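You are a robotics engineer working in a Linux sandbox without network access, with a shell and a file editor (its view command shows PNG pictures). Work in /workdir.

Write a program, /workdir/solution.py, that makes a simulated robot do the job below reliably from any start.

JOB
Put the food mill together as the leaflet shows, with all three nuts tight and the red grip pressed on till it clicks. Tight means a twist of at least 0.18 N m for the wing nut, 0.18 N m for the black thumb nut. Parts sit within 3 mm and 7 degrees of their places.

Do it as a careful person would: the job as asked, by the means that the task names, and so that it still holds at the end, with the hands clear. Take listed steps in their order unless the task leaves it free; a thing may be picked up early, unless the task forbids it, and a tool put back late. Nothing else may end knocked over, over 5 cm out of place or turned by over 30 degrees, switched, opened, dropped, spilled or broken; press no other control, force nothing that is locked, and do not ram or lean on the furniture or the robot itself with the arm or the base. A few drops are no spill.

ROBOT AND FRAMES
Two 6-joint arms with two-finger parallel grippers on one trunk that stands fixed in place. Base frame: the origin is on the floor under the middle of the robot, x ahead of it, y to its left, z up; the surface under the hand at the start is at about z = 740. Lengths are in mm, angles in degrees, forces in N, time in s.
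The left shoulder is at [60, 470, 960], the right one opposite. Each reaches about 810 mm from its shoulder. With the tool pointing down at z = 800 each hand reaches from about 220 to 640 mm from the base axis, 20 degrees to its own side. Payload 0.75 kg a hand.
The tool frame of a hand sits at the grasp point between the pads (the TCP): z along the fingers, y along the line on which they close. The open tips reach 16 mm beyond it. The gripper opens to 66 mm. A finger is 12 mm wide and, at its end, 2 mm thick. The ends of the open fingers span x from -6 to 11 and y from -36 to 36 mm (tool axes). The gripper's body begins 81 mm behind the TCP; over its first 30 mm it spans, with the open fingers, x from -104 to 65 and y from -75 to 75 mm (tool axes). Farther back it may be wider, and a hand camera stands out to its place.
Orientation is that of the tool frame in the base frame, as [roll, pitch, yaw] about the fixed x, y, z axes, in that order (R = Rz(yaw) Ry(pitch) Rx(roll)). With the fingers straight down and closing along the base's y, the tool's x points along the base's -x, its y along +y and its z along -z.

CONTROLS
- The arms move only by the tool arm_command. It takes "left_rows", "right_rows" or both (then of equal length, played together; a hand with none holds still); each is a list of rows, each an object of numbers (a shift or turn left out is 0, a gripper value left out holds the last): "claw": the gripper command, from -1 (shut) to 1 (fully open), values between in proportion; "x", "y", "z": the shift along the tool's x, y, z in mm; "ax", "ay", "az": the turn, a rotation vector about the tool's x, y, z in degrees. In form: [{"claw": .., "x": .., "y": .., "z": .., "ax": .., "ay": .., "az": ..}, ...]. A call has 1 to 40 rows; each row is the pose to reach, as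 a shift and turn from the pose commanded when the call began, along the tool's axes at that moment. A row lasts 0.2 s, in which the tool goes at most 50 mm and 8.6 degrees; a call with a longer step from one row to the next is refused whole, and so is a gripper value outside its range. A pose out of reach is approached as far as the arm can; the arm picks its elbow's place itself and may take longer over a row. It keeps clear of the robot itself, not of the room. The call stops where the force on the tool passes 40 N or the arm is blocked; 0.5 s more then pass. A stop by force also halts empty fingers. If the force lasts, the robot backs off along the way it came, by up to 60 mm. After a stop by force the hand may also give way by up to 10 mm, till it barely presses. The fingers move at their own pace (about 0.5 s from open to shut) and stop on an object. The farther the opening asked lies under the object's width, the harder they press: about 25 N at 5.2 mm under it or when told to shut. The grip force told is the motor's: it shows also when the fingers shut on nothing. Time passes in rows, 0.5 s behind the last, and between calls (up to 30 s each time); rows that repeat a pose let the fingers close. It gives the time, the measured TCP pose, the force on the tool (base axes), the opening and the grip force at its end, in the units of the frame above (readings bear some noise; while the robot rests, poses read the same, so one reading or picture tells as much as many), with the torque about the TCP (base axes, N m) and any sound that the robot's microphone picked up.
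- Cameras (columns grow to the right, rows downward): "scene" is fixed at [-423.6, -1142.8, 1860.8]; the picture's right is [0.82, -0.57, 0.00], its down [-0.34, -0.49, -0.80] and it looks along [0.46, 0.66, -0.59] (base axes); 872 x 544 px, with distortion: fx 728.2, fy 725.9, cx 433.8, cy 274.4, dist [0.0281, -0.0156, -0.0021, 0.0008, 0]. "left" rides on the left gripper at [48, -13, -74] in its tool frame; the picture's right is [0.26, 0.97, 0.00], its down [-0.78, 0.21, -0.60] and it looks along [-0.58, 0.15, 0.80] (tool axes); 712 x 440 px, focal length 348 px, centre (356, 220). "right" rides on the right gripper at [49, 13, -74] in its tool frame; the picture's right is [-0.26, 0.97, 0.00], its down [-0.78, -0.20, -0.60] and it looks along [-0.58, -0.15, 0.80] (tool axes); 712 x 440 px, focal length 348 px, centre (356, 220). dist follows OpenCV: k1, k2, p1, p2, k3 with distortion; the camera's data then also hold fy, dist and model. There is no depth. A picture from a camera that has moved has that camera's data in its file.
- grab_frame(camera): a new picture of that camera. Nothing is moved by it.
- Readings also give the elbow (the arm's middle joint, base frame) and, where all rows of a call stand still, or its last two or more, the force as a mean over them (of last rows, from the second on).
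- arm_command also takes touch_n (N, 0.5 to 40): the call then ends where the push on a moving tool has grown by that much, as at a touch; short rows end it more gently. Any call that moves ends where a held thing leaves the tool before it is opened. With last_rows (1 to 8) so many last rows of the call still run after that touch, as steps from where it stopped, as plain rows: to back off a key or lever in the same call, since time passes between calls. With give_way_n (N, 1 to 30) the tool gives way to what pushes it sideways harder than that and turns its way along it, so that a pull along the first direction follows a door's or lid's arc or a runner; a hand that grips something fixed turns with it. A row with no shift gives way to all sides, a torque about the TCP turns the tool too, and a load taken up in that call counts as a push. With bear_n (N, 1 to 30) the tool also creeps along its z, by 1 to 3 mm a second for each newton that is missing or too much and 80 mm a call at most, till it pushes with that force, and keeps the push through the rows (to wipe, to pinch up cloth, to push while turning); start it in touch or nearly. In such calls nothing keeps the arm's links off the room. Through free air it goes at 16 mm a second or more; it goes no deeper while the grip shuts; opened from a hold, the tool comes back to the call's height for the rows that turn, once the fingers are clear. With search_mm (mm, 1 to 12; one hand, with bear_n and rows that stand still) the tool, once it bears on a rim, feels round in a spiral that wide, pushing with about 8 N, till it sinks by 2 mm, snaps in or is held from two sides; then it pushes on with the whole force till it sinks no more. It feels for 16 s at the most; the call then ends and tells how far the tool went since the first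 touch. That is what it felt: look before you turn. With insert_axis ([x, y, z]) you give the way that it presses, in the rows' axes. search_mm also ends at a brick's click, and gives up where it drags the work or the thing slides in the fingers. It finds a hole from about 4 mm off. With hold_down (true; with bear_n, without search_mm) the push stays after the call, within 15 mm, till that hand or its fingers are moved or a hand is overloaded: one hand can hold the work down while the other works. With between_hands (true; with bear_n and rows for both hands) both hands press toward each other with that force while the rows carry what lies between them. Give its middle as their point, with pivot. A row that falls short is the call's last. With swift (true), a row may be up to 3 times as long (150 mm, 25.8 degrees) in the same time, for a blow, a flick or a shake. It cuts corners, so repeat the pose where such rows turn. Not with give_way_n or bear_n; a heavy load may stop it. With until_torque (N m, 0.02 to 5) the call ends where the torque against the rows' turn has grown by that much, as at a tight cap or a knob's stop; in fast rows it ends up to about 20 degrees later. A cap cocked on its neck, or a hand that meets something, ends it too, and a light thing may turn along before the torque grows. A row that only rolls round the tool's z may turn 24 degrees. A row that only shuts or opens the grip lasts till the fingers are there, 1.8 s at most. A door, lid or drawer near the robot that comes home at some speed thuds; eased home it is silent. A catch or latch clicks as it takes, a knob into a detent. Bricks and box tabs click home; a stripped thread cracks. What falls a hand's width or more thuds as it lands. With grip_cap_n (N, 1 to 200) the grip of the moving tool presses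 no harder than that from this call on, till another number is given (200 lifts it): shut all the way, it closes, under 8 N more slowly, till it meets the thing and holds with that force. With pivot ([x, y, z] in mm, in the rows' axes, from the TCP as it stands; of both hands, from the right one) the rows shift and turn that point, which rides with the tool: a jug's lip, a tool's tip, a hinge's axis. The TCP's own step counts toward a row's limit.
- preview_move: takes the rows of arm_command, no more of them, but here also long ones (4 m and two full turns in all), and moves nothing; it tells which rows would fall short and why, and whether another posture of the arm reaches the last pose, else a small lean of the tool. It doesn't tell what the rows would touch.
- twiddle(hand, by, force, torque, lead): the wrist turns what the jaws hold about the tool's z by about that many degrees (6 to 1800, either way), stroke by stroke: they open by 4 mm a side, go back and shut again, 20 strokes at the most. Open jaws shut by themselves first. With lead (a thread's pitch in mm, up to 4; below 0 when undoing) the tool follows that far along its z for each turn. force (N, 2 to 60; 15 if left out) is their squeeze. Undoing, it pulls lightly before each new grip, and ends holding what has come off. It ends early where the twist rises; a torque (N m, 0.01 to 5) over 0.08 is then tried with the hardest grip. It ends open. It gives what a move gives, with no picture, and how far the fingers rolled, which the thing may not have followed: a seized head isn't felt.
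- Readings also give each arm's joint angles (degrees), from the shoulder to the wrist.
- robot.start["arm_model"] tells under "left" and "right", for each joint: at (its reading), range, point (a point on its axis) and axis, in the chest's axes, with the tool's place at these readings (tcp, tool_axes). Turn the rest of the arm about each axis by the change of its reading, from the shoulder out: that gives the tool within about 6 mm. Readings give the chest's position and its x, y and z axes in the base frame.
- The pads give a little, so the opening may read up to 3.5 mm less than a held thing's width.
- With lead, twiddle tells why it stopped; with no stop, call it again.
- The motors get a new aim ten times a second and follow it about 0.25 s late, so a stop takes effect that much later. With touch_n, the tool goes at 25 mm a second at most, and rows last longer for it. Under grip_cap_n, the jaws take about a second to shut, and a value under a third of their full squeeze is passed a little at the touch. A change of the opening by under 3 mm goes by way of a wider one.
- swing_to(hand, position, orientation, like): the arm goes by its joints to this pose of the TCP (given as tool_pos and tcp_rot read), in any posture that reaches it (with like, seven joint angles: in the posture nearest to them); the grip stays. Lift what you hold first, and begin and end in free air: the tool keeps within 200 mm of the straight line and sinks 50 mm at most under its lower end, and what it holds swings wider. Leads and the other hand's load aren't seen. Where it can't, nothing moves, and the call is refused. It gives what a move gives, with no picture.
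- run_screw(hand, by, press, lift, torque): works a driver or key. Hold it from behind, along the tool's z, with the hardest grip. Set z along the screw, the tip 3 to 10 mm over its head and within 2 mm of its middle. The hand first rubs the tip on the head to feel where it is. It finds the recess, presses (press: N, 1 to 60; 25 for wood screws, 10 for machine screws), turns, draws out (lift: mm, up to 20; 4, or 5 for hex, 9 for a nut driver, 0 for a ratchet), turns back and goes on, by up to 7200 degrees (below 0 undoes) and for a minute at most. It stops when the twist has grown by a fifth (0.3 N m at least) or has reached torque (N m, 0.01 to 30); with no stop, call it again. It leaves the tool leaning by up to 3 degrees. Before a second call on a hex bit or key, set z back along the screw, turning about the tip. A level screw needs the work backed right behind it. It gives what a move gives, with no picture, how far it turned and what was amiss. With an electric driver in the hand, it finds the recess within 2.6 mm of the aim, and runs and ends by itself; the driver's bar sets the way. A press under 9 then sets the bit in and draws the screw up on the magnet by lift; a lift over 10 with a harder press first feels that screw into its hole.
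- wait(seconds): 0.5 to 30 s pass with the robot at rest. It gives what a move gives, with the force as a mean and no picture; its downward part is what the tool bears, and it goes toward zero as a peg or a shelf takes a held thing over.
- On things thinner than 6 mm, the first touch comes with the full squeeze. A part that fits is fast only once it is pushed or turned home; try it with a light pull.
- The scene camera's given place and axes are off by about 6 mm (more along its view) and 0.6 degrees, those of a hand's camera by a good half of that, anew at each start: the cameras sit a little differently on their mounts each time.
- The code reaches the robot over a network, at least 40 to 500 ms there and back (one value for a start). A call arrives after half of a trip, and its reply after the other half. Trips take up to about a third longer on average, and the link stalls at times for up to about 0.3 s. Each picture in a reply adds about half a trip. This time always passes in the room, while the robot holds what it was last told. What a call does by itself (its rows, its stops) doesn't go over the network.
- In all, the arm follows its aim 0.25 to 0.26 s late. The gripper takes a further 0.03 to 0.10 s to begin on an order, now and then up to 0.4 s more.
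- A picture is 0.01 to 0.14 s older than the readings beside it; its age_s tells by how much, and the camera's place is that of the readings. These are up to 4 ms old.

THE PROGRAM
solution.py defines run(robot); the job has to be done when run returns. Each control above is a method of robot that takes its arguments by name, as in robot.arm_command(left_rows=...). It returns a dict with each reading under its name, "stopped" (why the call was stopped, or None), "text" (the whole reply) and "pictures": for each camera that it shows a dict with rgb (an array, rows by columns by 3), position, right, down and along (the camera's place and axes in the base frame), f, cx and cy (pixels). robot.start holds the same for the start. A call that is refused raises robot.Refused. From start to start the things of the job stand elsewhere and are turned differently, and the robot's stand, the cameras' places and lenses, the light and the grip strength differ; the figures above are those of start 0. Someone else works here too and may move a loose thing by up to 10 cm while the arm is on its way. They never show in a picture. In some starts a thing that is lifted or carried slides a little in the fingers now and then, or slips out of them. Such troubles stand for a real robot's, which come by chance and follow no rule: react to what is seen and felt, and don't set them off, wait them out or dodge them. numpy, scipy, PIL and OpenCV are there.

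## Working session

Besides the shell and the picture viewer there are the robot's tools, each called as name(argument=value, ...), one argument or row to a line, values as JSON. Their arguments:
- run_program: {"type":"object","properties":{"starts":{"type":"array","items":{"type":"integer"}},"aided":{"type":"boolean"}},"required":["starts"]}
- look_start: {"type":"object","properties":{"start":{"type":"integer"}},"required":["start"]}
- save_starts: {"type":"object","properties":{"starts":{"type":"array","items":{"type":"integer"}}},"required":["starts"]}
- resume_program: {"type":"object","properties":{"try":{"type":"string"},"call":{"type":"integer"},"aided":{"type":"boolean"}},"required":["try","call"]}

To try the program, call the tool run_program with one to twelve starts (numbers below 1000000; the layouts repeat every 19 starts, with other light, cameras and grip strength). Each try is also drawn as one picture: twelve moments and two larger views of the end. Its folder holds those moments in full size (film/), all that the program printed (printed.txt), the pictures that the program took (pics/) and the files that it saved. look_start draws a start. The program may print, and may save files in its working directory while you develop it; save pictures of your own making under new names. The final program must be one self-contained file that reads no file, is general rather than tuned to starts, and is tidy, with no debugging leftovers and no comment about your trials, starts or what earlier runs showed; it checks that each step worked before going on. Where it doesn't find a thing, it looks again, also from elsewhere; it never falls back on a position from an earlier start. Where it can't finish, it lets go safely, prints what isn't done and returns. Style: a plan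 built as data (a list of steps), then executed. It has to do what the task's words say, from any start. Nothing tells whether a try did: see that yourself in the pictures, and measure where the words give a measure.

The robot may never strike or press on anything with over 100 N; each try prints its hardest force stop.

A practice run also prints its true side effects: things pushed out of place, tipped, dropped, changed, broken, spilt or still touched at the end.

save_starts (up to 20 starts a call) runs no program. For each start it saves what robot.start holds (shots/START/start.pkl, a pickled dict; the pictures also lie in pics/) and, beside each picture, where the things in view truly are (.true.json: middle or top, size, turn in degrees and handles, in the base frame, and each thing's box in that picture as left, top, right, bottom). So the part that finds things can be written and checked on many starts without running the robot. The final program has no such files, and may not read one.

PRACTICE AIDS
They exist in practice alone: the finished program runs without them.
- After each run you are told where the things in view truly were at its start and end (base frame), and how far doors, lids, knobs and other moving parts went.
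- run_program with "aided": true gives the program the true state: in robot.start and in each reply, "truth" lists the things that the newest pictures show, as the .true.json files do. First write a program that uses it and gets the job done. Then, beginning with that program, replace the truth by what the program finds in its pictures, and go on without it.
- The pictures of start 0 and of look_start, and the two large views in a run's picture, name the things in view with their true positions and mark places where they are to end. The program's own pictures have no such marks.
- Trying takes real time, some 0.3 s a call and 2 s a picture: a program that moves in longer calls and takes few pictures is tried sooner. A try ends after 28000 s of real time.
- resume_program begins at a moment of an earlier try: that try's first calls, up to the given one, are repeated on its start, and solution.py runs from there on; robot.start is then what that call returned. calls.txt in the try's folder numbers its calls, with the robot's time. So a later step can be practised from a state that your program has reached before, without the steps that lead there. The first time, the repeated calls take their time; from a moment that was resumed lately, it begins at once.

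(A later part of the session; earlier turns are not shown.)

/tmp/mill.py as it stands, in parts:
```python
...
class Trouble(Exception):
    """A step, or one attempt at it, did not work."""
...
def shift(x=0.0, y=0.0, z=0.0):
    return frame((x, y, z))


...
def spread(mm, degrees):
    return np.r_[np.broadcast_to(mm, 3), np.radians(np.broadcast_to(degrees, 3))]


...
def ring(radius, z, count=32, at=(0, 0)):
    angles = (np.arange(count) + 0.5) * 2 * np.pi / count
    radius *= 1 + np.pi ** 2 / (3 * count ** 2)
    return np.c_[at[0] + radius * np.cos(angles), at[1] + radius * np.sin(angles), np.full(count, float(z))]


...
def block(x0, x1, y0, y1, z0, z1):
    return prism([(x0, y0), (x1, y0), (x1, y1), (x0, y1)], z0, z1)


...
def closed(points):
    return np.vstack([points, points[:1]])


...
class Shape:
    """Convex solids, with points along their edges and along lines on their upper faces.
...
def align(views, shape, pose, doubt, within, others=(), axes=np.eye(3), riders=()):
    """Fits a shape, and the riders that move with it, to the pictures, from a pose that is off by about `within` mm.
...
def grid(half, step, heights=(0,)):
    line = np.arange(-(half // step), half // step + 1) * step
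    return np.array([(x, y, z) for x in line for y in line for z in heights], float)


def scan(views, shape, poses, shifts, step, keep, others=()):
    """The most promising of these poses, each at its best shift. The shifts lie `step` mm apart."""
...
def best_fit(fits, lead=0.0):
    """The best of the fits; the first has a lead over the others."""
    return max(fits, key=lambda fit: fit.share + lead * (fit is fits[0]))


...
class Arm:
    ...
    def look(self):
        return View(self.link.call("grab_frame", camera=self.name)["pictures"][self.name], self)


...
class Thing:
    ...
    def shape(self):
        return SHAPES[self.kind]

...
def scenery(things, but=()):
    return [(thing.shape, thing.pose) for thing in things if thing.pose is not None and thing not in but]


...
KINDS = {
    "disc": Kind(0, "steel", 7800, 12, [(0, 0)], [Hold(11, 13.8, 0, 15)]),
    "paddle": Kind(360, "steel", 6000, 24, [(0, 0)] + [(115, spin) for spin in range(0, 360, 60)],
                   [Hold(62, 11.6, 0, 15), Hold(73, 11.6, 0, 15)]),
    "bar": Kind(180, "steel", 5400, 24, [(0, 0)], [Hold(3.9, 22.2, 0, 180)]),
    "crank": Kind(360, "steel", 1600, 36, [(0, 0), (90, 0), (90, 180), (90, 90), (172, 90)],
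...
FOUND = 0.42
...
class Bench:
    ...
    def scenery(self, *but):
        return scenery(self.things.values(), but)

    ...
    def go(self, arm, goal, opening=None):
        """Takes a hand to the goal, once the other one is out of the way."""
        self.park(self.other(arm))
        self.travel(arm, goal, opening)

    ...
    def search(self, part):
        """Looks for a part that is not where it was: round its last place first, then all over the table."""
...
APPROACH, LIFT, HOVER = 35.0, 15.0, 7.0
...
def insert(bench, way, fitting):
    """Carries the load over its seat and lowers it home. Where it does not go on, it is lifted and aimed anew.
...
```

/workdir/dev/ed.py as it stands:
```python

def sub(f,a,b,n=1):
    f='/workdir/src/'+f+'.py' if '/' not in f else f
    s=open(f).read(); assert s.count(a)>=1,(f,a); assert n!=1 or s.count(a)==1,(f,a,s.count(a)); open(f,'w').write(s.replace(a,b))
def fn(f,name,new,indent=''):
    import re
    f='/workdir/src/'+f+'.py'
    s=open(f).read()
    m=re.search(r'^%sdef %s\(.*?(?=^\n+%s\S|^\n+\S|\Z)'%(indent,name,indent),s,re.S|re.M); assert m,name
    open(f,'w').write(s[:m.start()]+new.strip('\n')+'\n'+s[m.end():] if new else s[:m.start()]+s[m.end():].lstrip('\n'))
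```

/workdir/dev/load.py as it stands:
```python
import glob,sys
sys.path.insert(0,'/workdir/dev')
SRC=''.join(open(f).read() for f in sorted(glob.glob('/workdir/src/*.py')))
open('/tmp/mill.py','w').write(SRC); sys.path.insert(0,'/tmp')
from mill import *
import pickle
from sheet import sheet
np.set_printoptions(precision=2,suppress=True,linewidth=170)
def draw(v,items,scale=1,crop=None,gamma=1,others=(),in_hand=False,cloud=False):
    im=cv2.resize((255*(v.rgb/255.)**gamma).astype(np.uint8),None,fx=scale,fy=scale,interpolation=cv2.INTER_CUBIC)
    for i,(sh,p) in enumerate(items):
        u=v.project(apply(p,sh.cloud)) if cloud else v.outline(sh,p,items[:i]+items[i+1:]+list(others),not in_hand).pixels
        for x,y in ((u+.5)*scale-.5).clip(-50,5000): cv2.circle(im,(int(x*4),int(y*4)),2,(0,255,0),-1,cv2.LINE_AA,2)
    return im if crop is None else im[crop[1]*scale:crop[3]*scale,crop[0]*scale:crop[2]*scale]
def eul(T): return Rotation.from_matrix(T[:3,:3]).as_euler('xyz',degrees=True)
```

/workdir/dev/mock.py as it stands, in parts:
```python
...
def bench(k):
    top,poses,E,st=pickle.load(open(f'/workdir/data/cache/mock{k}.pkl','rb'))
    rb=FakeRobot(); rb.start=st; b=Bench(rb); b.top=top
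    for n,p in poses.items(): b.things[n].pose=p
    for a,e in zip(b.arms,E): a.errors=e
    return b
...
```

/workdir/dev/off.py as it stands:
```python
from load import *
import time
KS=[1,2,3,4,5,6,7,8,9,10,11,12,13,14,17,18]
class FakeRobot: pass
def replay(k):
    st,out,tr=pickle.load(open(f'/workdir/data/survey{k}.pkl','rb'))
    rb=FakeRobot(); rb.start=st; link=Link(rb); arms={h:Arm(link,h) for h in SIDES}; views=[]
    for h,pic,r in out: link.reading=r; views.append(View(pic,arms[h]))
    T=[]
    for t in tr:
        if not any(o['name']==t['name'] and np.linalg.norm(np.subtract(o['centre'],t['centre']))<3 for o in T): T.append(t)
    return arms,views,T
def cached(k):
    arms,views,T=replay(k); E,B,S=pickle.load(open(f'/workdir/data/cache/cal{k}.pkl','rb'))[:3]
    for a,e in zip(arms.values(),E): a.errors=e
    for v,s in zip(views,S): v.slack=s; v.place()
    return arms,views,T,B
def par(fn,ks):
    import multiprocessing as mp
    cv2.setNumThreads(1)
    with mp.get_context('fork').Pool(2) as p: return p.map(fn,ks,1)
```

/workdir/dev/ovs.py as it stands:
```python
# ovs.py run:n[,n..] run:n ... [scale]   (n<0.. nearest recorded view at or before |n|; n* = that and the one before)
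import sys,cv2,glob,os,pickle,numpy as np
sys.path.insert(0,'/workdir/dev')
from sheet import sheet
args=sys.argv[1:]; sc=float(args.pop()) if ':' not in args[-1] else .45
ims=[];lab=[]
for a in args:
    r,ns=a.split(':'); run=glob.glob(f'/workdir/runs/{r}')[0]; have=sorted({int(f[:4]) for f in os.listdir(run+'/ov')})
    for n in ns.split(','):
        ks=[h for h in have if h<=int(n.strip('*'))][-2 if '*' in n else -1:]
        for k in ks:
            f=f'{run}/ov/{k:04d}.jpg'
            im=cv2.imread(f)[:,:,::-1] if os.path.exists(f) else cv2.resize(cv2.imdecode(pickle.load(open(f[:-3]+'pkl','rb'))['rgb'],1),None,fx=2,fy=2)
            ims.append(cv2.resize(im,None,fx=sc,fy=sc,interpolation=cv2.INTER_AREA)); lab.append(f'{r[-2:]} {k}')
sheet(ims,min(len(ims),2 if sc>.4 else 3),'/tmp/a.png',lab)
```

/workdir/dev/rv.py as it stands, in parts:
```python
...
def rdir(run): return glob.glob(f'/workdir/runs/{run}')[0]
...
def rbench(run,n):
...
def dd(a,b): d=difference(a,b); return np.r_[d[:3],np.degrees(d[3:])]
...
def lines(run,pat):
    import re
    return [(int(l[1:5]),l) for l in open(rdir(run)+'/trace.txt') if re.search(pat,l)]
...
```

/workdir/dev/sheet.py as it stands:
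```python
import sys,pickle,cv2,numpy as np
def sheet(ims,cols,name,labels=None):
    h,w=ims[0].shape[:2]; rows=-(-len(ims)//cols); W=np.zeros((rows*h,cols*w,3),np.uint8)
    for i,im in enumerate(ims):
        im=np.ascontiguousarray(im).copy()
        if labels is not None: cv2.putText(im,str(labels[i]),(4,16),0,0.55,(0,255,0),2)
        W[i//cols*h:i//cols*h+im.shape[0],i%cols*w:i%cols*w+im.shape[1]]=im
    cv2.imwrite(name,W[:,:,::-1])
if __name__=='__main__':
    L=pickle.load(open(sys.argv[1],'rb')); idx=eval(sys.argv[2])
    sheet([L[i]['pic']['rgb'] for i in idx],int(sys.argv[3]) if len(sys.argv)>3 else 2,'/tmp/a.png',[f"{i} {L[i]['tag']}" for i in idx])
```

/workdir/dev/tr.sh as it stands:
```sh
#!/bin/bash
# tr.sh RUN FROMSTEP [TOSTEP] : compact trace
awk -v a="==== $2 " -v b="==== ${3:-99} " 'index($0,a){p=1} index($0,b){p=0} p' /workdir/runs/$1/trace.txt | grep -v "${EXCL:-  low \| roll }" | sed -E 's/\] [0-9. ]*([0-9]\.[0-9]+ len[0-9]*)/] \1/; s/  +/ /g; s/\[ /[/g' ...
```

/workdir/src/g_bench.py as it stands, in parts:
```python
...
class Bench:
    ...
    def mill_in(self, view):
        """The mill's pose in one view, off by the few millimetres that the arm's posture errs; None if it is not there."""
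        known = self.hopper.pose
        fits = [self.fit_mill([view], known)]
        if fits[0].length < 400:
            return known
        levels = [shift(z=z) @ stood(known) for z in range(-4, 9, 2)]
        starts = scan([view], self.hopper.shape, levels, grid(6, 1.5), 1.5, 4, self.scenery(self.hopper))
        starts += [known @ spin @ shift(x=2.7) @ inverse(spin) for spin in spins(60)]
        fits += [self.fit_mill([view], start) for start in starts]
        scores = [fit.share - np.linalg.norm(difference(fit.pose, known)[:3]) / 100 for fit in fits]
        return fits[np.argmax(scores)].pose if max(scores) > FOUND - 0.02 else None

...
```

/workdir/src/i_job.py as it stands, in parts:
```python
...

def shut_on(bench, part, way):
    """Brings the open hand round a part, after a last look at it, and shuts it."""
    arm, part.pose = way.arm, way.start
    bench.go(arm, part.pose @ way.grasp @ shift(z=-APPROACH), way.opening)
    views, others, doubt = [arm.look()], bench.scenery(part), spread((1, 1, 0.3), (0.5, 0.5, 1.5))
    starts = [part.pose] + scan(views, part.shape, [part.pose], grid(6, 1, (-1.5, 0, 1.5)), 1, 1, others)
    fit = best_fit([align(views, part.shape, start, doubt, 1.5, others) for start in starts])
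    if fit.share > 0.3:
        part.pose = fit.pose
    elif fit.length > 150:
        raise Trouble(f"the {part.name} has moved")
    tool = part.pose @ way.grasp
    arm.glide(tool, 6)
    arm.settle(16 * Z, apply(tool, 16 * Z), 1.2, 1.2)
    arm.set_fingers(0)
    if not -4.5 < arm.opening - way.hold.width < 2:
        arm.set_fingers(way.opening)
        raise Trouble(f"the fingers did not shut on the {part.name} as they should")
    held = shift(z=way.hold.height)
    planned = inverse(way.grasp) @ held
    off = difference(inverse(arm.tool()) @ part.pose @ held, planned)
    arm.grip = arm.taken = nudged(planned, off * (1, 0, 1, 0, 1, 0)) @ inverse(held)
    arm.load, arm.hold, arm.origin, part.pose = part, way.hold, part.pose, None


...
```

View /tmp/a.png

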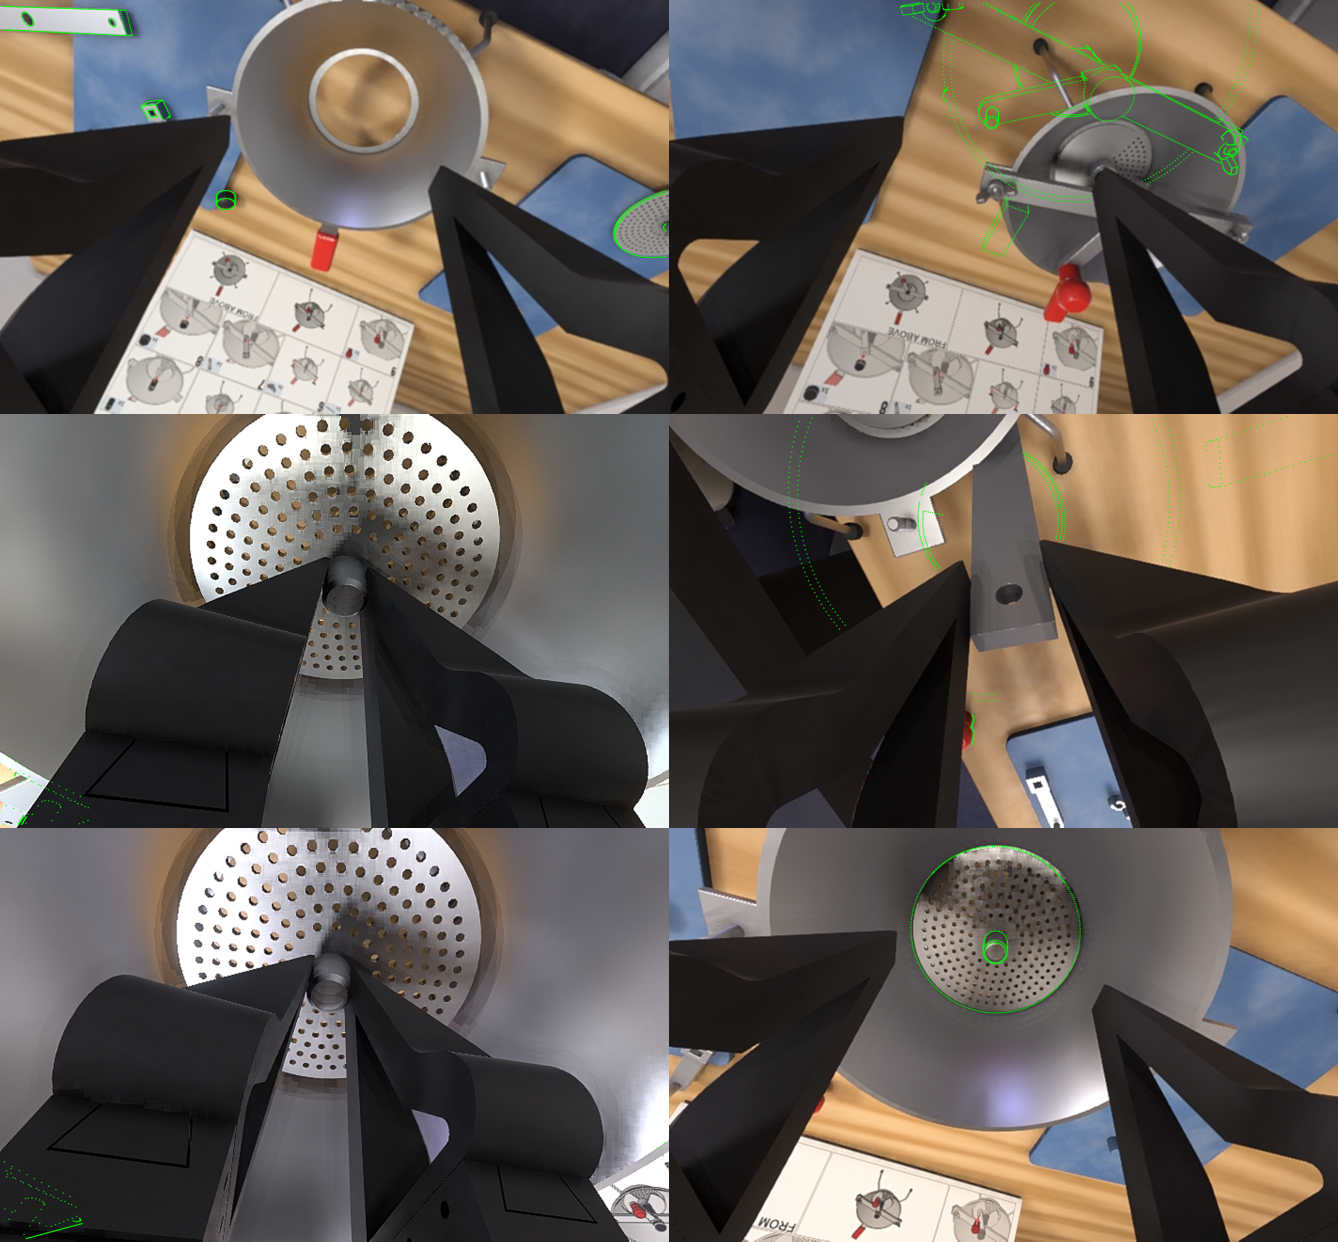

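```bash
cd /workdir && python - <<'E'
import glob,re,collections,numpy as np
L=collections.defaultdict(list)
for f in glob.glob('runs/03[4-7]_*/trace.txt'):
    k=None
    for l in open(f):
        m=re.search(r'==== (\d+)',l)
        if m: k=int(m[1])
        m=re.search(r' track True.*best (\S+) first (\S+) len(\d+)',l)
        if m: L[k].append((int(m[3]),float(m[1])))
for k in sorted(L):
    a=np.array(L[k]); print(k,len(a),'len pct',np.percentile(a[:,0],[0,5,25,50,100]).round(),'n<400',(a[:,0]<400).sum(),'400-800',((a[:,0]>=400)&(a[:,0]<800)).sum(),'best of those',np.sort(a[(a[:,0]>=400)&(a[:,0]<800),1])[:8], 'min best >800',np.sort(a[a[:,0]>=800,1])[:4])
E
bash dev/tr.sh 036_start146 5 6 | head -30; grep -h "track\|mill True" runs/036_start146/trace.txt | head -3 | cut -c1-100; cd dev; python ovs.py 036_start146:218,222,226,230,236,240 .3
```

```text
1 48 len pct [1667. 1759. 1867. 1926. 2364.] n<400 0 400-800 0 best of those [] min best >800 [0.61 0.62 0.63 0.64]
2 104 len pct [   0.    0.    0.  920. 2275.] n<400 49 400-800 0 best of those [] min best >800 [0.58 0.59 0.63 0.64]
3 94 len pct [ 635.  738.  881.  974. 1885.] n<400 0 400-800 14 best of those [0.75 0.82 0.83 0.83 0.88 0.89 0.9  0.9 ] min best >800 [0.61 0.62 0.66 0.66]
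4 93 len pct [ 804.  997. 1220. 1482. 2373.] n<400 0 400-800 0 best of those [] min best >800 [0.58 0.59 0.59 0.6 ]
5 93 len pct [ 806.  959. 1214. 1302. 1592.] n<400 0 400-800 0 best of those [] min best >800 [0.57 0.58 0.59 0.6 ]
7 141 len pct [  72.  754. 1352. 1670. 2756.] n<400 4 400-800 5 best of those [0.75 0.79 0.8  0.84 0.84] min best >800 [0.53 0.55 0.58 0.59]
8 152 len pct [   0.  775. 1071. 1432. 2445.] n<400 3 400-800 7 best of those [0.53 0.6  0.62 0.68 0.79 0.8  0.82] min best >800 [0.5  0.59 0.59 0.6 ]
9 95 len pct [1237. 1344. 1574. 1746. 2907.] n<400 0 400-800 0 best of those [] min best >800 [0.56 0.61 0.61 0.61]
10 145 len pct [1149. 1368. 1626. 1774. 2606.] n<400 0 400-800 0 best of those [] min best >800 [0.57 0.57 0.59 0.59]
11 107 len pct [ 611.  877.  986. 1390. 2489.] n<400 0 400-800 1 best of those [0.76] min best >800 [0.63 0.63 0.64 0.64]
[210 355s] ==== 5 lay the bar over shaft and studs (cpu 59)
[216 370s] locate bar [541.9 -437. 740.6] t0 [-0.1 0.3 0.1 2.9 1.5 -0.1] 0.81 len2268 | true-off [5.9 3. 0.5] tilt 0 z [740.0, 748.0]
[216 370s] take bar right cost 2.0 hold 3.9 tilt 14->14 open 38/38 to [375.6 42.7 852.3] t0
[219 377s] settle [-0.3 0.5 0.8]
[222 380s] grip o21.4 [-4.5 0.1 1.4 0.3 -2.8 -0.3] best 0.41 first 0.24 len1254
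[226 389s] grip o21.7 [8.9 -0.1 -15.4 -0.3 60.3 1. ] best 0.43 first 0.19 len935
[226 389s] SEEK hopper
[234 407s] mill False [0. 0. 0. 0. 0. 0.] 0.07 len3567
[234 407s] mill True [0.1 0. -0.1 -0. -0.1 0. ] 0.70 len2795
[234 407s] TROUBLE Trouble('the mill was not where it had been') <follow_mill:1412 <w:2359 <look_from:1958 <insert:1969 <put_on:2143 <carry_out:2284
[241 423s] grip o21.6 [-1.6 0. -5.1 -0.2 9.5 0.3] best 0.46 first 0.08 len728
[242 426s] let go bar [553.8 -442.1 751.1] t2
[253 445s] mill True [0.9 0.3 0.6 -0. -0.1 0.2] 0.65 len3719
[253 445s] on mill paddle [-0.1 -1.4 0. 0. -0. -0.4] best 0.47 len1348
[259 460s] SEARCH bar
[263 466s] found [('bar', None), ('crank', ([325.0, -216.0], 0)), ('grip', ([274.0, -129.0], 1)), ('thumb nut', ([652.0, -253.0], 2)), ('first wing nut', ([397.0, -274.0], 1))
[288 506s] mill True [-0.1 1.9 -1.3 0.3 0.1 -0.3] 0.64 len4086
[288 506s] found [('bar', ([665.0, -392.0], 2)), ('crank', ([326.0, -215.0], 1)), ('grip', ([274.0, -129.0], 1)), ('thumb nut', ([653.0, -253.0], 1)), ('first wing nut', ([398
[292 516s] locate bar [663.9 -391.2 740.6] t0 [110. 50.7 -10.8 -1. 1.5 -0.5] 0.80 len2250 | true-off [4.9 3.7 0.5] tilt 180 z [740.0, 748.0]
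[292 516s] take bar right cost 5.7 hold 3.9 tilt 14->14 open 38/38 to [400. -50. 740.] t0
[295 523s] settle [-0.5 -0.5 -0.8]
[298 527s] grip o21.2 [-1.3 0.2 0.5 -0. -0.1 -0.1] best 0.91 first 0.90 len1000
[302 534s] grip o21.2 [0.1 -0.1 -0.1 0.1 -0. -0. ] best 0.93 first 0.93 len1002
[303 536s] let go bar [400.2 -50.4 740.4] t0
[312 548s] locate bar [398.9 -50. 740.3] t0 [-1. 0.7 -0.1 -0. -0.2 -180. ] 0.93 len1937 | true-off [2.9 3. 0.2] tilt 180 z [740.0, 748.0]
[312 548s] take bar left cost 3.3 hold 3.9 tilt 21->21 open 38/38 to [359.2 155.7 851.6] t0
[320 564s] settle [-0.6 -0.7 0.7]
[323 568s] grip o21.3 [-0.7 -0. 0.1 -0.3 -0.1 0. ] best 0.85 first 0.83 len757
[326 573s] grip o21.3 [-0.1 0.1 0.4 0.9 -0.2 -0.4] best 0.79 first 0.78 len757
[326 573s] track True [0.4 -1. 2.6 -0.2 0.1 0.4] z2.2 best 0.77 first 0.26 len1380
[  59   94s]  mill True [-0.1  0.   0.3 -0.   0.1  0. ] 0.70 0.70 0.70 0.70 0.70 len10865
[  90  172s]  track True [ 0.6 -0.5  0.1  0.1  0.4  0.2] z0.4 best 0.72 first 0.72 len2113
[ 107  202s]  mill True [-0.9  0.3 -0.1 -0.2  0.1 -0.1] 0.75 0.72 0.72 0.72 0.72 len4933
```

View /tmp/a.png

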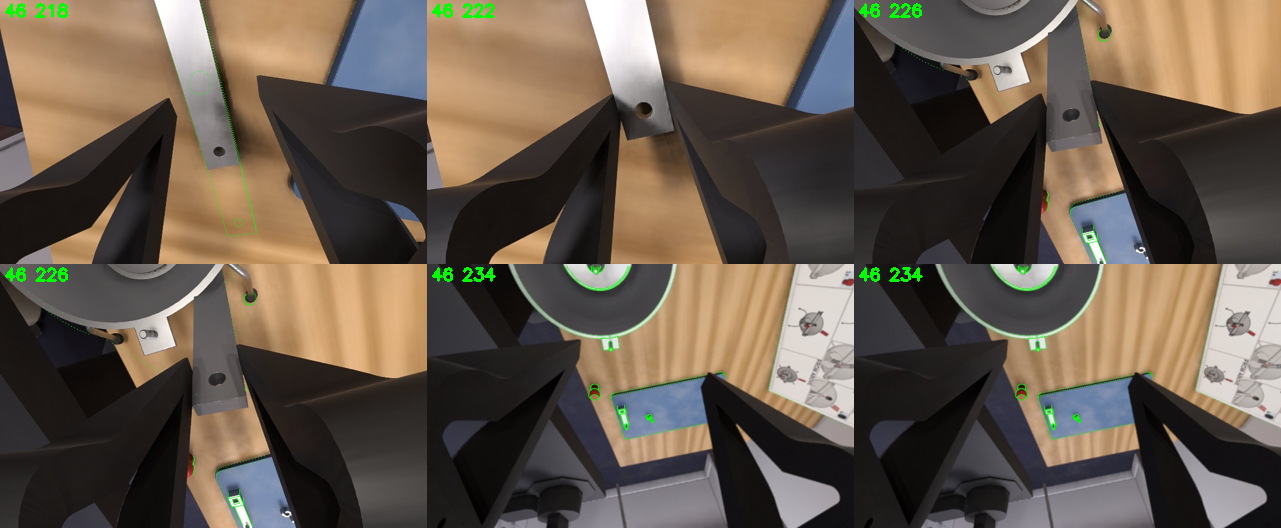

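```bash
cd /workdir && export OMP_NUM_THREADS=1 OPENBLAS_NUM_THREADS=1; cat dev/off.py | grep -n "def par" -A8; cat > dev/lastlook.py <<'E'
import sys,time,re; sys.path.insert(0,'/workdir/dev')
from rv import *
from off import par
def f(run):
    have=sorted({int(f[:4]) for f in os.listdir(rdir(run)+'/ov')}); out=[]
    for n,l in lines(run,r'\] take '):
        name=re.search(r'take (.*?) (left|right) cost',l)[1]
        ks=[h for h in have if h>n]
        if not ks: continue
        b,v,held,d=rbench(run,ks[0]); part=b.things[name]
        if part.pose is None: continue
        views, others, doubt = [v], b.scenery(part), spread((1, 1, 0.3), (0.5, 0.5, 1.5))
        starts = [part.pose] + scan(views, part.shape, [part.pose], grid(6, 1, (-1.5, 0, 1.5)), 1, 1, others)
        fit = best_fit([align(views, part.shape, start, doubt, 1.5, others) for start in starts])
        out.append((run,ks[0],part.kind,fit.share,fit.length,np.linalg.norm(dd(fit.pose,part.pose)[:3])))
    return out
if __name__=='__main__':
    R=sum(par(f,sorted(os.path.basename(p) for p in glob.glob('/workdir/runs/'+sys.argv[1]))),[])
    pickle.dump(R,open('/tmp/ll.pkl','wb'))
    for kind in KINDS:
        r=sorted([x for x in R if x[2]==kind],key=lambda x:x[3])
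        print(kind,len(r),'median %.2f'%np.median([x[3] for x in r]),'len',np.percentile([x[4] for x in r],[0,10,50]).round(),' '.join(f'{x[0][2:3]}_{x[0][9:]}:{x[1]}={x[3]:.2f}/{x[4]:.0f}' for x in r[:7]))
E
python dev/lastlook.py '03[4-7]_*'
```

```text
18:def par(fn,ks):
19-    import multiprocessing as mp
20-    cv2.setNumThreads(1)
21-    with mp.get_context('fork').Pool(2) as p: return p.map(fn,ks,1)
disc 59 median 0.79 len [720. 727. 765.] 5_116:80=0.56/789 5_126:140=0.71/781 7_161:83=0.72/765 7_161:131=0.73/759 6_143:145=0.73/763 7_154:80=0.74/807 7_152:65=0.75/825
paddle 49 median 0.69 len [ 495. 1144. 1222.] 6_137:143=0.61/1252 4_103:121=0.62/1329 7_161:160=0.63/1208 7_156:186=0.64/495 6_146:149=0.64/1315 6_141:122=0.64/1349 7_158:121=0.65/1147
bar 51 median 0.93 len [ 627.  907. 1068.] 6_146:218=0.35/1414 6_150:186=0.56/1027 7_152:190=0.61/1505 7_161:227=0.78/907 5_131:188=0.84/1002 7_158:198=0.88/1027 7_152:216=0.88/627
crank 65 median 0.71 len [551. 615. 789.] 6_150:457=0.51/734 4_108:72=0.54/1341 5_121:553=0.56/1179 6_121:523=0.57/1208 5_132:69=0.58/792 6_137:68=0.59/813 6_123:380=0.59/644
grip 49 median 0.64 len [403. 455. 487.] 7_154:786=0.53/487 6_143:590=0.59/463 7_163:834=0.59/515 7_153:634=0.59/468 5_124:629=0.60/487 4_109:557=0.60/520 4_96:566=0.60/552
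sleeve 51 median 0.81 len [383. 443. 479.] 7_157:171=0.67/425 6_146:180=0.68/383 5_119:185=0.68/428 7_154:169=0.71/501 7_152:126=0.71/443 6_135:222=0.72/458 6_141:151=0.73/490
thumb nut 47 median 0.71 len [246. 259. 343.] 6_137:461=0.55/325 7_159:437=0.58/280 7_155:745=0.61/349 7_163:684=0.61/336 6_141:456=0.63/330 6_121:557=0.63/280 7_153:475=0.64/348
wing nut 126 median 0.59 len [337. 404. 472.] 5_115:313=0.30/384 7_154:343=0.43/525 5_131:243=0.44/525 5_131:224=0.45/483 5_126:365=0.46/424 6_150:264=0.46/500 5_115:330=0.46/462
```

```bash
cd /workdir && export OMP_NUM_THREADS=1 OPENBLAS_NUM_THREADS=1; python - <<'E'
import sys; sys.path.insert(0,'dev')
from ed import *
sub('i_job','''def shut_on(bench, part, way):
    """Brings the open hand round a part, after a last look at it, and shuts it."""
    arm, part.pose = way.arm, way.start
    bench.go(arm, part.pose @ way.grasp @ shift(z=-APPROACH), way.opening)
    views, others, doubt = [arm.look()], bench.scenery(part), spread((1, 1, 0.3), (0.5, 0.5, 1.5))
    starts = [part.pose] + scan(views, part.shape, [part.pose], grid(6, 1, (-1.5, 0, 1.5)), 1, 1, others)
    fit = best_fit([align(views, part.shape, start, doubt, 1.5, others) for start in starts])
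    if fit.share > 0.3:
        part.pose = fit.pose
    elif fit.length > 150:
        raise Trouble(f"the {part.name} has moved")
''','''def last_look(bench, part, view):
    """Puts the part's pose right in a view from just over it, and makes sure that it has not been moved."""
    def fit_from(*starts):
        return best_fit([align([view], part.shape, start, spread((1, 1, 0.3), (0.5, 0.5, 1.5)), 1.5, others) for start in starts])

    others = bench.scenery(part)
    fit = fit_from(part.pose, *scan([view], part.shape, [part.pose], grid(6, 1, (-1.5, 0, 1.5)), 1, 1, others))
    farther = fit_from(*scan([view], part.shape, [part.pose], grid(part.shape.radius, 2), 2, 1, others))
    if fit.length > 150:
        if fit.share < 0.38 or farther.share > fit.share + 0.1 and np.linalg.norm(farther.pose - fit.pose) > 6:
            raise Trouble(f"the {part.name} has moved")
        part.pose = fit.pose


def shut_on(bench, part, way):
    """Brings the open hand round a part and shuts it."""
    arm, part.pose = way.arm, way.start
    bench.go(arm, part.pose @ way.grasp @ shift(z=-APPROACH), way.opening)
    last_look(bench, part, arm.look())
''')
sub('g_bench','''        if fits[0].length < 400:
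            return known
''','''        if fits[0].length < 400 or fits[0].length < 800 and fits[0].share < FOUND:
            return known
''')
E
cat > dev/lastlook.py <<'E'
import sys,time,re; sys.path.insert(0,'/workdir/dev')
from rv import *
from off import par
def f(run):
    have=sorted({int(f[:4]) for f in os.listdir(rdir(run)+'/ov')}); out=[]; rnd=np.random.default_rng(len(have))
    for n,l in lines(run,r'\] take '):
        name=re.search(r'take (.*?) (left|right) cost',l)[1]
        ks=[h for h in have if h>n]
        if not ks: continue
        b,v,held,d=rbench(run,ks[0]); part=b.things[name]
        if part.pose is None: continue
        p0=part.pose; res=[]
        for sh in (0,rnd.choice([-1,1])*rnd.uniform(12,100)) if part.kind in('bar','crank') else (0,):
            part.pose=p0@shift(x=sh)
            try: last_look(b,part,v); res.append((sh,'ok'))
            except Trouble: res.append((sh,'moved'))
        out.append((run,ks[0],part.kind,res))
    return out
if __name__=='__main__':
    R=sum(par(f,sorted(os.path.basename(p) for p in glob.glob('/workdir/runs/'+sys.argv[1]))),[])
    print(len(R),'alarms',[(r[0],r[1],r[2]) for r in R if r[3][0][1]!='ok'])
    print('missed',[(r[0][2:],r[1],r[2],round(r[3][1][0])) for r in R if len(r[3])>1 and r[3][1][1]=='ok'],'of',sum(len(r[3])>1 for r in R))
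E
python dev/lastlook.py '03[4-7]_*'
```

```text
497 alarms [('035_start115', 313, 'wing nut'), ('036_start146', 218, 'bar')]
missed [('4_start101', 188, 'bar', -55), ('4_start103', 191, 'bar', 81), ('4_start106', 253, 'bar', 18), ('4_start110', 282, 'bar', 44), ('4_start111', 238, 'bar', 54), ('4_start111', 439, 'crank', 50), ('4_start118', 230, 'bar', -24), ('5_start116', 190, 'bar', 81), ('5_start116', 435, 'crank', 97), ('5_start117', 225, 'bar', 83), ('5_start119', 223, 'bar', 50), ('5_start121', 219, 'bar', -56), ('5_start125', 187, 'bar', 81), ('5_start126', 248, 'bar', -74), ('5_start131', 188, 'bar', -55), ('5_start132', 428, 'crank', 78), ('6_start121', 226, 'bar', 63), ('6_start133', 177, 'bar', 27), ('6_start135', 264, 'bar', 35), ('6_start137', 68, 'crank', 81), ('6_start139', 182, 'bar', -38), ('7_start152', 165, 'bar', 24), ('7_start152', 190, 'bar', 25), ('7_start154', 222, 'bar', 91), ('7_start154', 634, 'crank', 73), ('7_start155', 503, 'bar', -72), ('7_start157', 215, 'bar', -85), ('7_start160', 191, 'bar', -63), ('7_start161', 227, 'bar', 44)] of 116
```

```bash
cd /workdir && export OMP_NUM_THREADS=1 OPENBLAS_NUM_THREADS=1; cat > /tmp/t.py <<'E'
import sys,time,re; sys.path.insert(0,'/workdir/dev')
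from rv import *
from off import par
HOLE=Shape(lines=[closed(ring(6.5,7.8))],masses=[block(-118.2,118.2,-11.1,11.1,0,7.8)])
def f(run):
    have=sorted({int(f[:4]) for f in os.listdir(rdir(run)+'/ov')}); out=[]; rnd=np.random.default_rng(len(have))
    for n,l in lines(run,r'\] take bar'):
        ks=[h for h in have if h>n]
        b,v,held,d=rbench(run,ks[0]); part=b.things['bar']; p0=part.pose; res=[]
        for sh in (0,rnd.uniform(12,50),-rnd.uniform(12,50)):
            pose=p0@shift(x=sh); others=b.scenery(part)
            fit=best_fit([align([v], part.shape, start, spread((1, 1, 0.3), (0.5, 0.5, 1.5)), 1.5, others) for start in [pose,*scan([v], part.shape, [pose], grid(6, 1, (-1.5, 0, 1.5)), 1, 1, others)]])
            h=align([v],HOLE,fit.pose,spread(0.5,0.1),1,others); res.append((h.share,h.length))
        out.append(res)
    return out
R=np.array(sum(par(f,sorted(os.path.basename(p) for p in glob.glob('/workdir/runs/03[4-7]_*'))),[]))
print(np.sort(R[:,0,0])[:10],R[:,0,1].min(),R[:,0,1].max()); print(np.sort(R[:,1:,0].ravel())[-10:])
E
python /tmp/t.py
```

```text
[0.   0.05 0.46 0.48 0.51 0.54 0.57 0.58 0.63 0.64] 89.05592896414056 135.39773203808156
[0.06 0.06 0.07 0.07 0.07 0.08 0.08 0.1  0.1  0.13]
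```

```bash
cd /workdir && export OMP_NUM_THREADS=1 OPENBLAS_NUM_THREADS=1; bash dev/tr.sh 037_start152 5 6 | head -32;  bash dev/tr.sh 036_start150 5 6 | head -8; cd dev; python ovs.py 037_start152:187*,190,194 036_start150:186,190 .3
```

```text
[155 289s] ==== 5 lay the bar over shaft and studs (cpu 51)
[161 305s] locate bar [339.5 -298.8 746.9] t4 [-0.5 -0.8 -1.2 -0.2 0.6 -0.2] 0.74 len2000 | true-off [5.5 1. -0.2] tilt 4 z [740.0, 762.0]
[161 305s] take bar right cost 3.9 hold 3.9 tilt 32->35 open 38/38 to [386.9 104.9 852.8] t0
[166 317s] settle [-0.5 0.9 -0.1]
[168 321s] DROP bar at [331.3 -291.4 775.3] from [337.9 -298.8 745.7]
[169 322s] TROUBLE Slipped('dropped on purpose') <_myplay:2441 <follow:814 <glide:820 <w:2374 <take:1847 <take:2425
[177 340s] mill True [-1.2 0.2 -0.5 -0.1 0.3 -0.1] 0.50 len3827
[177 340s] on mill paddle [0. 0.1 -0. 0. 0. 0.2] best 0.41 len1452
[177 340s] SEARCH bar
[183 355s] found [('bar', ([341.0, -298.0], 12)), ('crank', ([366.0, -129.0], 1)), ('grip', ([544.0, -67.0], 1)), ('thumb nut', ([458.0, -164.0], 1)), ('first wing nut', ([569
[187 362s] locate bar [337.5 -299.3 752.5] t5 False 0.56 0.56 0.46 0.56 0.48 0.55 len2127 | true-off [2.4 1.4 5.4] tilt 4 z [740.0, 762.0]
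[187 362s] take bar right cost 4.1 hold 3.9 tilt 39->35 open 38/38 to [386.4 105.4 852.3] t0
[191 372s] settle [0.7 -0.8 0.6]
[194 376s] grip o21.0 [-5.2 0.1 4. -0.2 -0.9 0.1] best 0.92 first 0.62 len1204
[195 379s] STOP stopped in row 9 (right hand): the held thing left the tool; the commanded pose is now the measured one
[195 379s] heard: thud
[195 379s] TROUBLE Slipped('something slipped out of the right hand') <command:779 <play:788 <w:2374 <_myplay:2428 <follow:814 <travel:1303
[203 395s] mill True [0. 0. 0.5 0. -0. -0. ] 0.55 len3902
[203 395s] on mill paddle [-0. 0. 0. -0. 0. -0.] best 0.40 len1455
[203 395s] SEARCH bar
[209 411s] found [('bar', ([307.0, -328.0], 0)), ('crank', ([366.0, -129.0], 1)), ('grip', ([544.0, -67.0], 1)), ('thumb nut', ([458.0, -164.0], 1)), ('first wing nut', ([569.
[214 419s] locate bar [306. -328.1 740.5] t0 False 0.85 0.85 0.50 0.85 0.85 0.84 len2078 | true-off [4. 1.9 0.4] tilt 180 z [740.0, 748.0]
[214 419s] take bar right cost 5.6 hold 3.9 tilt 35->35 open 38/38 to [386.3 105.3 852.8] t0
[218 428s] settle [-0.2 -0.2 0.4]
[221 431s] grip o21.6 [-0.1 0.1 0.6 -0.2 -0.2 0.2] best 0.85 first 0.85 len650
[225 441s] grip o21.6 [1.2 0.1 0.5 -0.1 0.4 0.1] best 0.73 first 0.52 len636
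[225 441s] track True [0.4 -1.3 2.1 0. 0. -0.1] z2.9 best 0.69 first 0.68 len1258
[226 443s] DROP bar at [386.1 97.9 938. ] from [304.4 -328.8 741. ]
[227 445s] TROUBLE Slipped('dropped on purpose') <_myplay:2441 <follow:814 <travel:1304 <go:1317 <look_from:1971 <insert:1986
[235 463s] mill True [-0.4 1.5 -2.1 -0.2 0. -0.1] 0.45 len4100
[235 463s] on mill paddle [0.1 0.6 -0. -0. -0. -0.9] best 0.40 len1425
[235 463s] inspect bar [-0.5 -0.6 0.6 -1. 0.3 0.1] 0.20 len2102 | true-off [4.8 4.3 1.3] tilt 180 z [852.0, 860.0]
[178 373s] ==== 5 lay the bar over shaft and studs (cpu 62)
[184 390s] locate bar [578.7 -319.5 744.3] t8 [0.4 2. -2.9 1.6 -2.4 0.1] 0.53 len1804 | true-off [8.3 3.1 -3.8] tilt 4 z [740.0, 764.0]
[184 390s] take bar right cost 2.3 hold 3.9 tilt 17->21 open 38/38 to [356.1 57. 852.5] t0
[187 398s] settle [0.5 -0.2 0.5]
[190 401s] grip o22.2 [-0.1 -0.1 -2.1 0.9 -0.5 0.4] best 0.84 first 0.56 len798
[194 411s] grip o22.4 [0.1 0. -0. 0.1 -0.5 -0.4] best 0.64 first 0.56 len874
[194 411s] track True [0.7 -1. 0.1 0. 0.1 -0.2] z0.6 best 0.58 first 0.56 len1323
[197 416s] grip o22.4 [0. 0. -0.1 -0.2 -0. 0.1] best 0.61 first 0.52 len881
```

View /tmp/a.png

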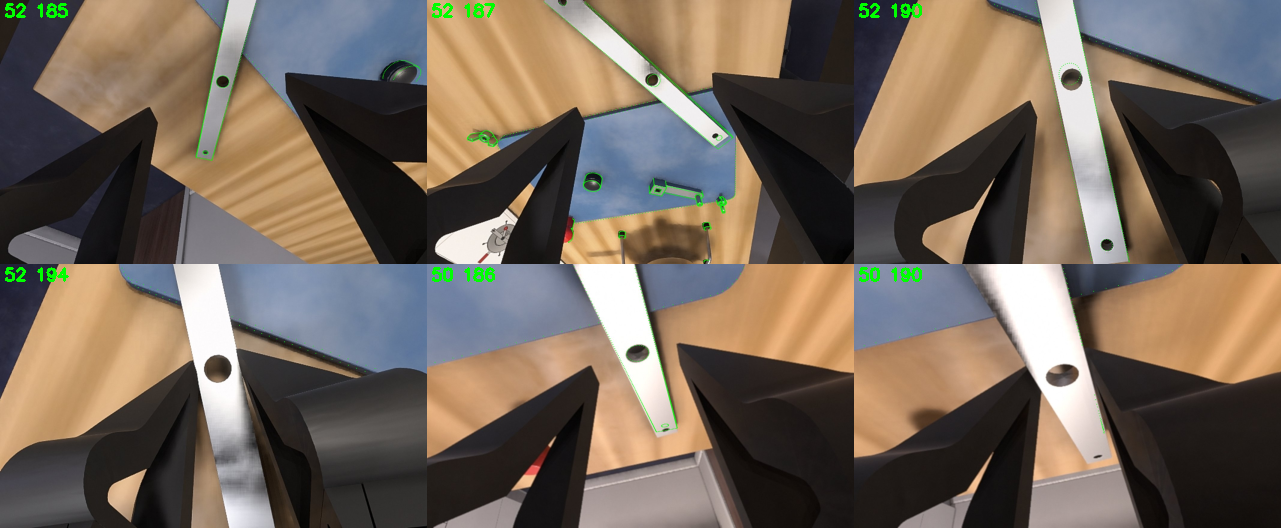

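```bash
cd /workdir && python - <<'E'
import glob,re,collections,numpy as np
R=[]
for f in sorted(glob.glob('runs/03[4-7]_*/trace.txt')):
    for l in open(f):
        m=re.search(r'^\[ *(\d+).*locate (.*?) \[.*?\] t(\d+) .*? ([\d. ]+) len(\d+) \| true-off \[(.*?)\] tilt (\d+)',l)
        if m: R.append((f.split('/')[1],int(m[1]),m[2],int(m[3]),int(m[7]),np.array(m[6].split(),float),m[4]))
print(len(R))
for r in R:
    t=min(r[4],180-r[4]) if r[2] in('bar','sleeve') else r[4]; e=min(r[3],180-r[3]) if r[2] in('bar','sleeve') else r[3]
    if abs(r[5][2])>2.6 and t<60 or abs(t-e)>(3 if r[2] in('bar','crank') else 8): print(r[0][2:],r[1],r[2],'t',r[3],r[4],r[5],r[6][-36:])
E
```

```text
523
4_start108 105 disc t 13 12 [ 4.2  3.9 -4.9] 0.55 0.55 0.52 0.36 0.52 0.58 0.40
4_start109 251 first wing nut t 47 47 [1.4 1.1 5.6] 0.31 0.31 0.41 0.33 0.13 0.59 0.45
4_start95 244 first wing nut t 1 1 [4.  0.3 2.7] 0.59 0.61 0.47 0.30 0.61 0.39 0.30
4_start96 326 second wing nut t 41 45 [-1.   1.9  3.3] 0.48 0.48 0.33 0.35 0.23 0.46 0.47
5_start115 310 second wing nut t 1 11 [-1.  -0.2 -0.1] 0.49 0.41 0.49 0.27 0.34 0.17 0.40
5_start115 326 second wing nut t 1 11 [-1.4 -0.1 -0. ] 0.43 0.43 0.30 0.20 0.43 0.56 0.46
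5_start121 482 crank t 95 90 [ 2.5 -0.9  2.9] 0.43 0.43 0.22 0.19 0.19 0.43 0.37
5_start121 486 crank t 96 90 [ 2.6 -1.2  2.8] 0.40 0.40 0.20 0.19 0.19 0.42 0.24
5_start121 501 crank t 95 90 [ 2.5 -1.3  3. ] 0.43 0.43 0.30 0.19 0.19 0.44 0.26
5_start123 489 crank t 8 8 [-3.8 -8.3 -4.2] 0.60 0.60 0.49 0.15 0.49 0.47 0.56
5_start127 105 disc t 12 12 [ 4.1  2.8 -3.4] 0.68 0.68 0.67 0.48 0.67 0.69 0.50
5_start131 186 bar t 10 4 [8.3 1.2 0.7] 0.90 0.90 0.54 0.90 0.89 0.67
6_start115 318 second wing nut t 46 48 [-1.3  2.7  3.9] 0.35 0.33 0.30 0.56 0.24 0.58 0.56
6_start123 378 crank t 8 8 [-3.4 -7.8 -4. ] 0.61 0.61 0.54 0.22 0.54 0.61 0.61
6_start134 317 second wing nut t 42 38 [-1.9  2.9  4.5] 0.46 0.46 0.60 0.41 0.22 0.58 0.59
6_start137 459 thumb nut t 24 33 [-0.1  1.  -1.3] 0.48 0.47 0.52 0.39 0.42 0.39 0.47
6_start143 302 first wing nut t 1 0 [ -0.5 -10.5   3.3] 0.40 0.40 0.35 0.33 0.40 0.44 0.53
6_start146 111 disc t 13 12 [ 3.9  2.9 -3.8] 0.69 0.69 0.66 0.47 0.66 0.68 0.46
6_start150 184 bar t 8 4 [ 8.3  3.1 -3.8] 0.65 0.65 0.52 0.65 0.70 0.53
6_start150 455 crank t 173 0 [ 6.7 -0.2 -0.9] 0.34 0.34 0.49 0.23 0.34 0.39 0.41
7_start152 187 bar t 5 4 [2.4 1.4 5.4] 0.56 0.56 0.46 0.56 0.48 0.55
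7_start153 339 second wing nut t 25 25 [-1.4  1.3  4.8] 0.56 0.38 0.38 0.37 0.31 0.28 0.34
7_start154 78 disc t 1 0 [-3.5  3.4  3. ] 0.65 0.65 0.59 0.22 0.65 0.65 0.46
7_start154 363 first wing nut t 101 90 [-0.1  1.2  1.6] 0.43 0.43 0.43 0.31 0.21 0.21 0.43
7_start154 784 grip t 7 0 [-0.7  1.1  3. ] 0.44 0.44 0.53 0.32 0.44 0.08 0.38
7_start158 79 disc t 9 11 [-5.7  5.2 -2.7] 0.59 0.59 0.58 0.36 0.58 0.51 0.56
7_start158 238 first wing nut t 0 0 [-1.7  3.9  2.7] 0.48 0.48 0.43 0.30 0.48 0.47 0.55
7_start161 437 crank t 8 8 [-3.  -8.7 -4.7] 0.61 0.61 0.45 0.22 0.45 0.37 0.59
```

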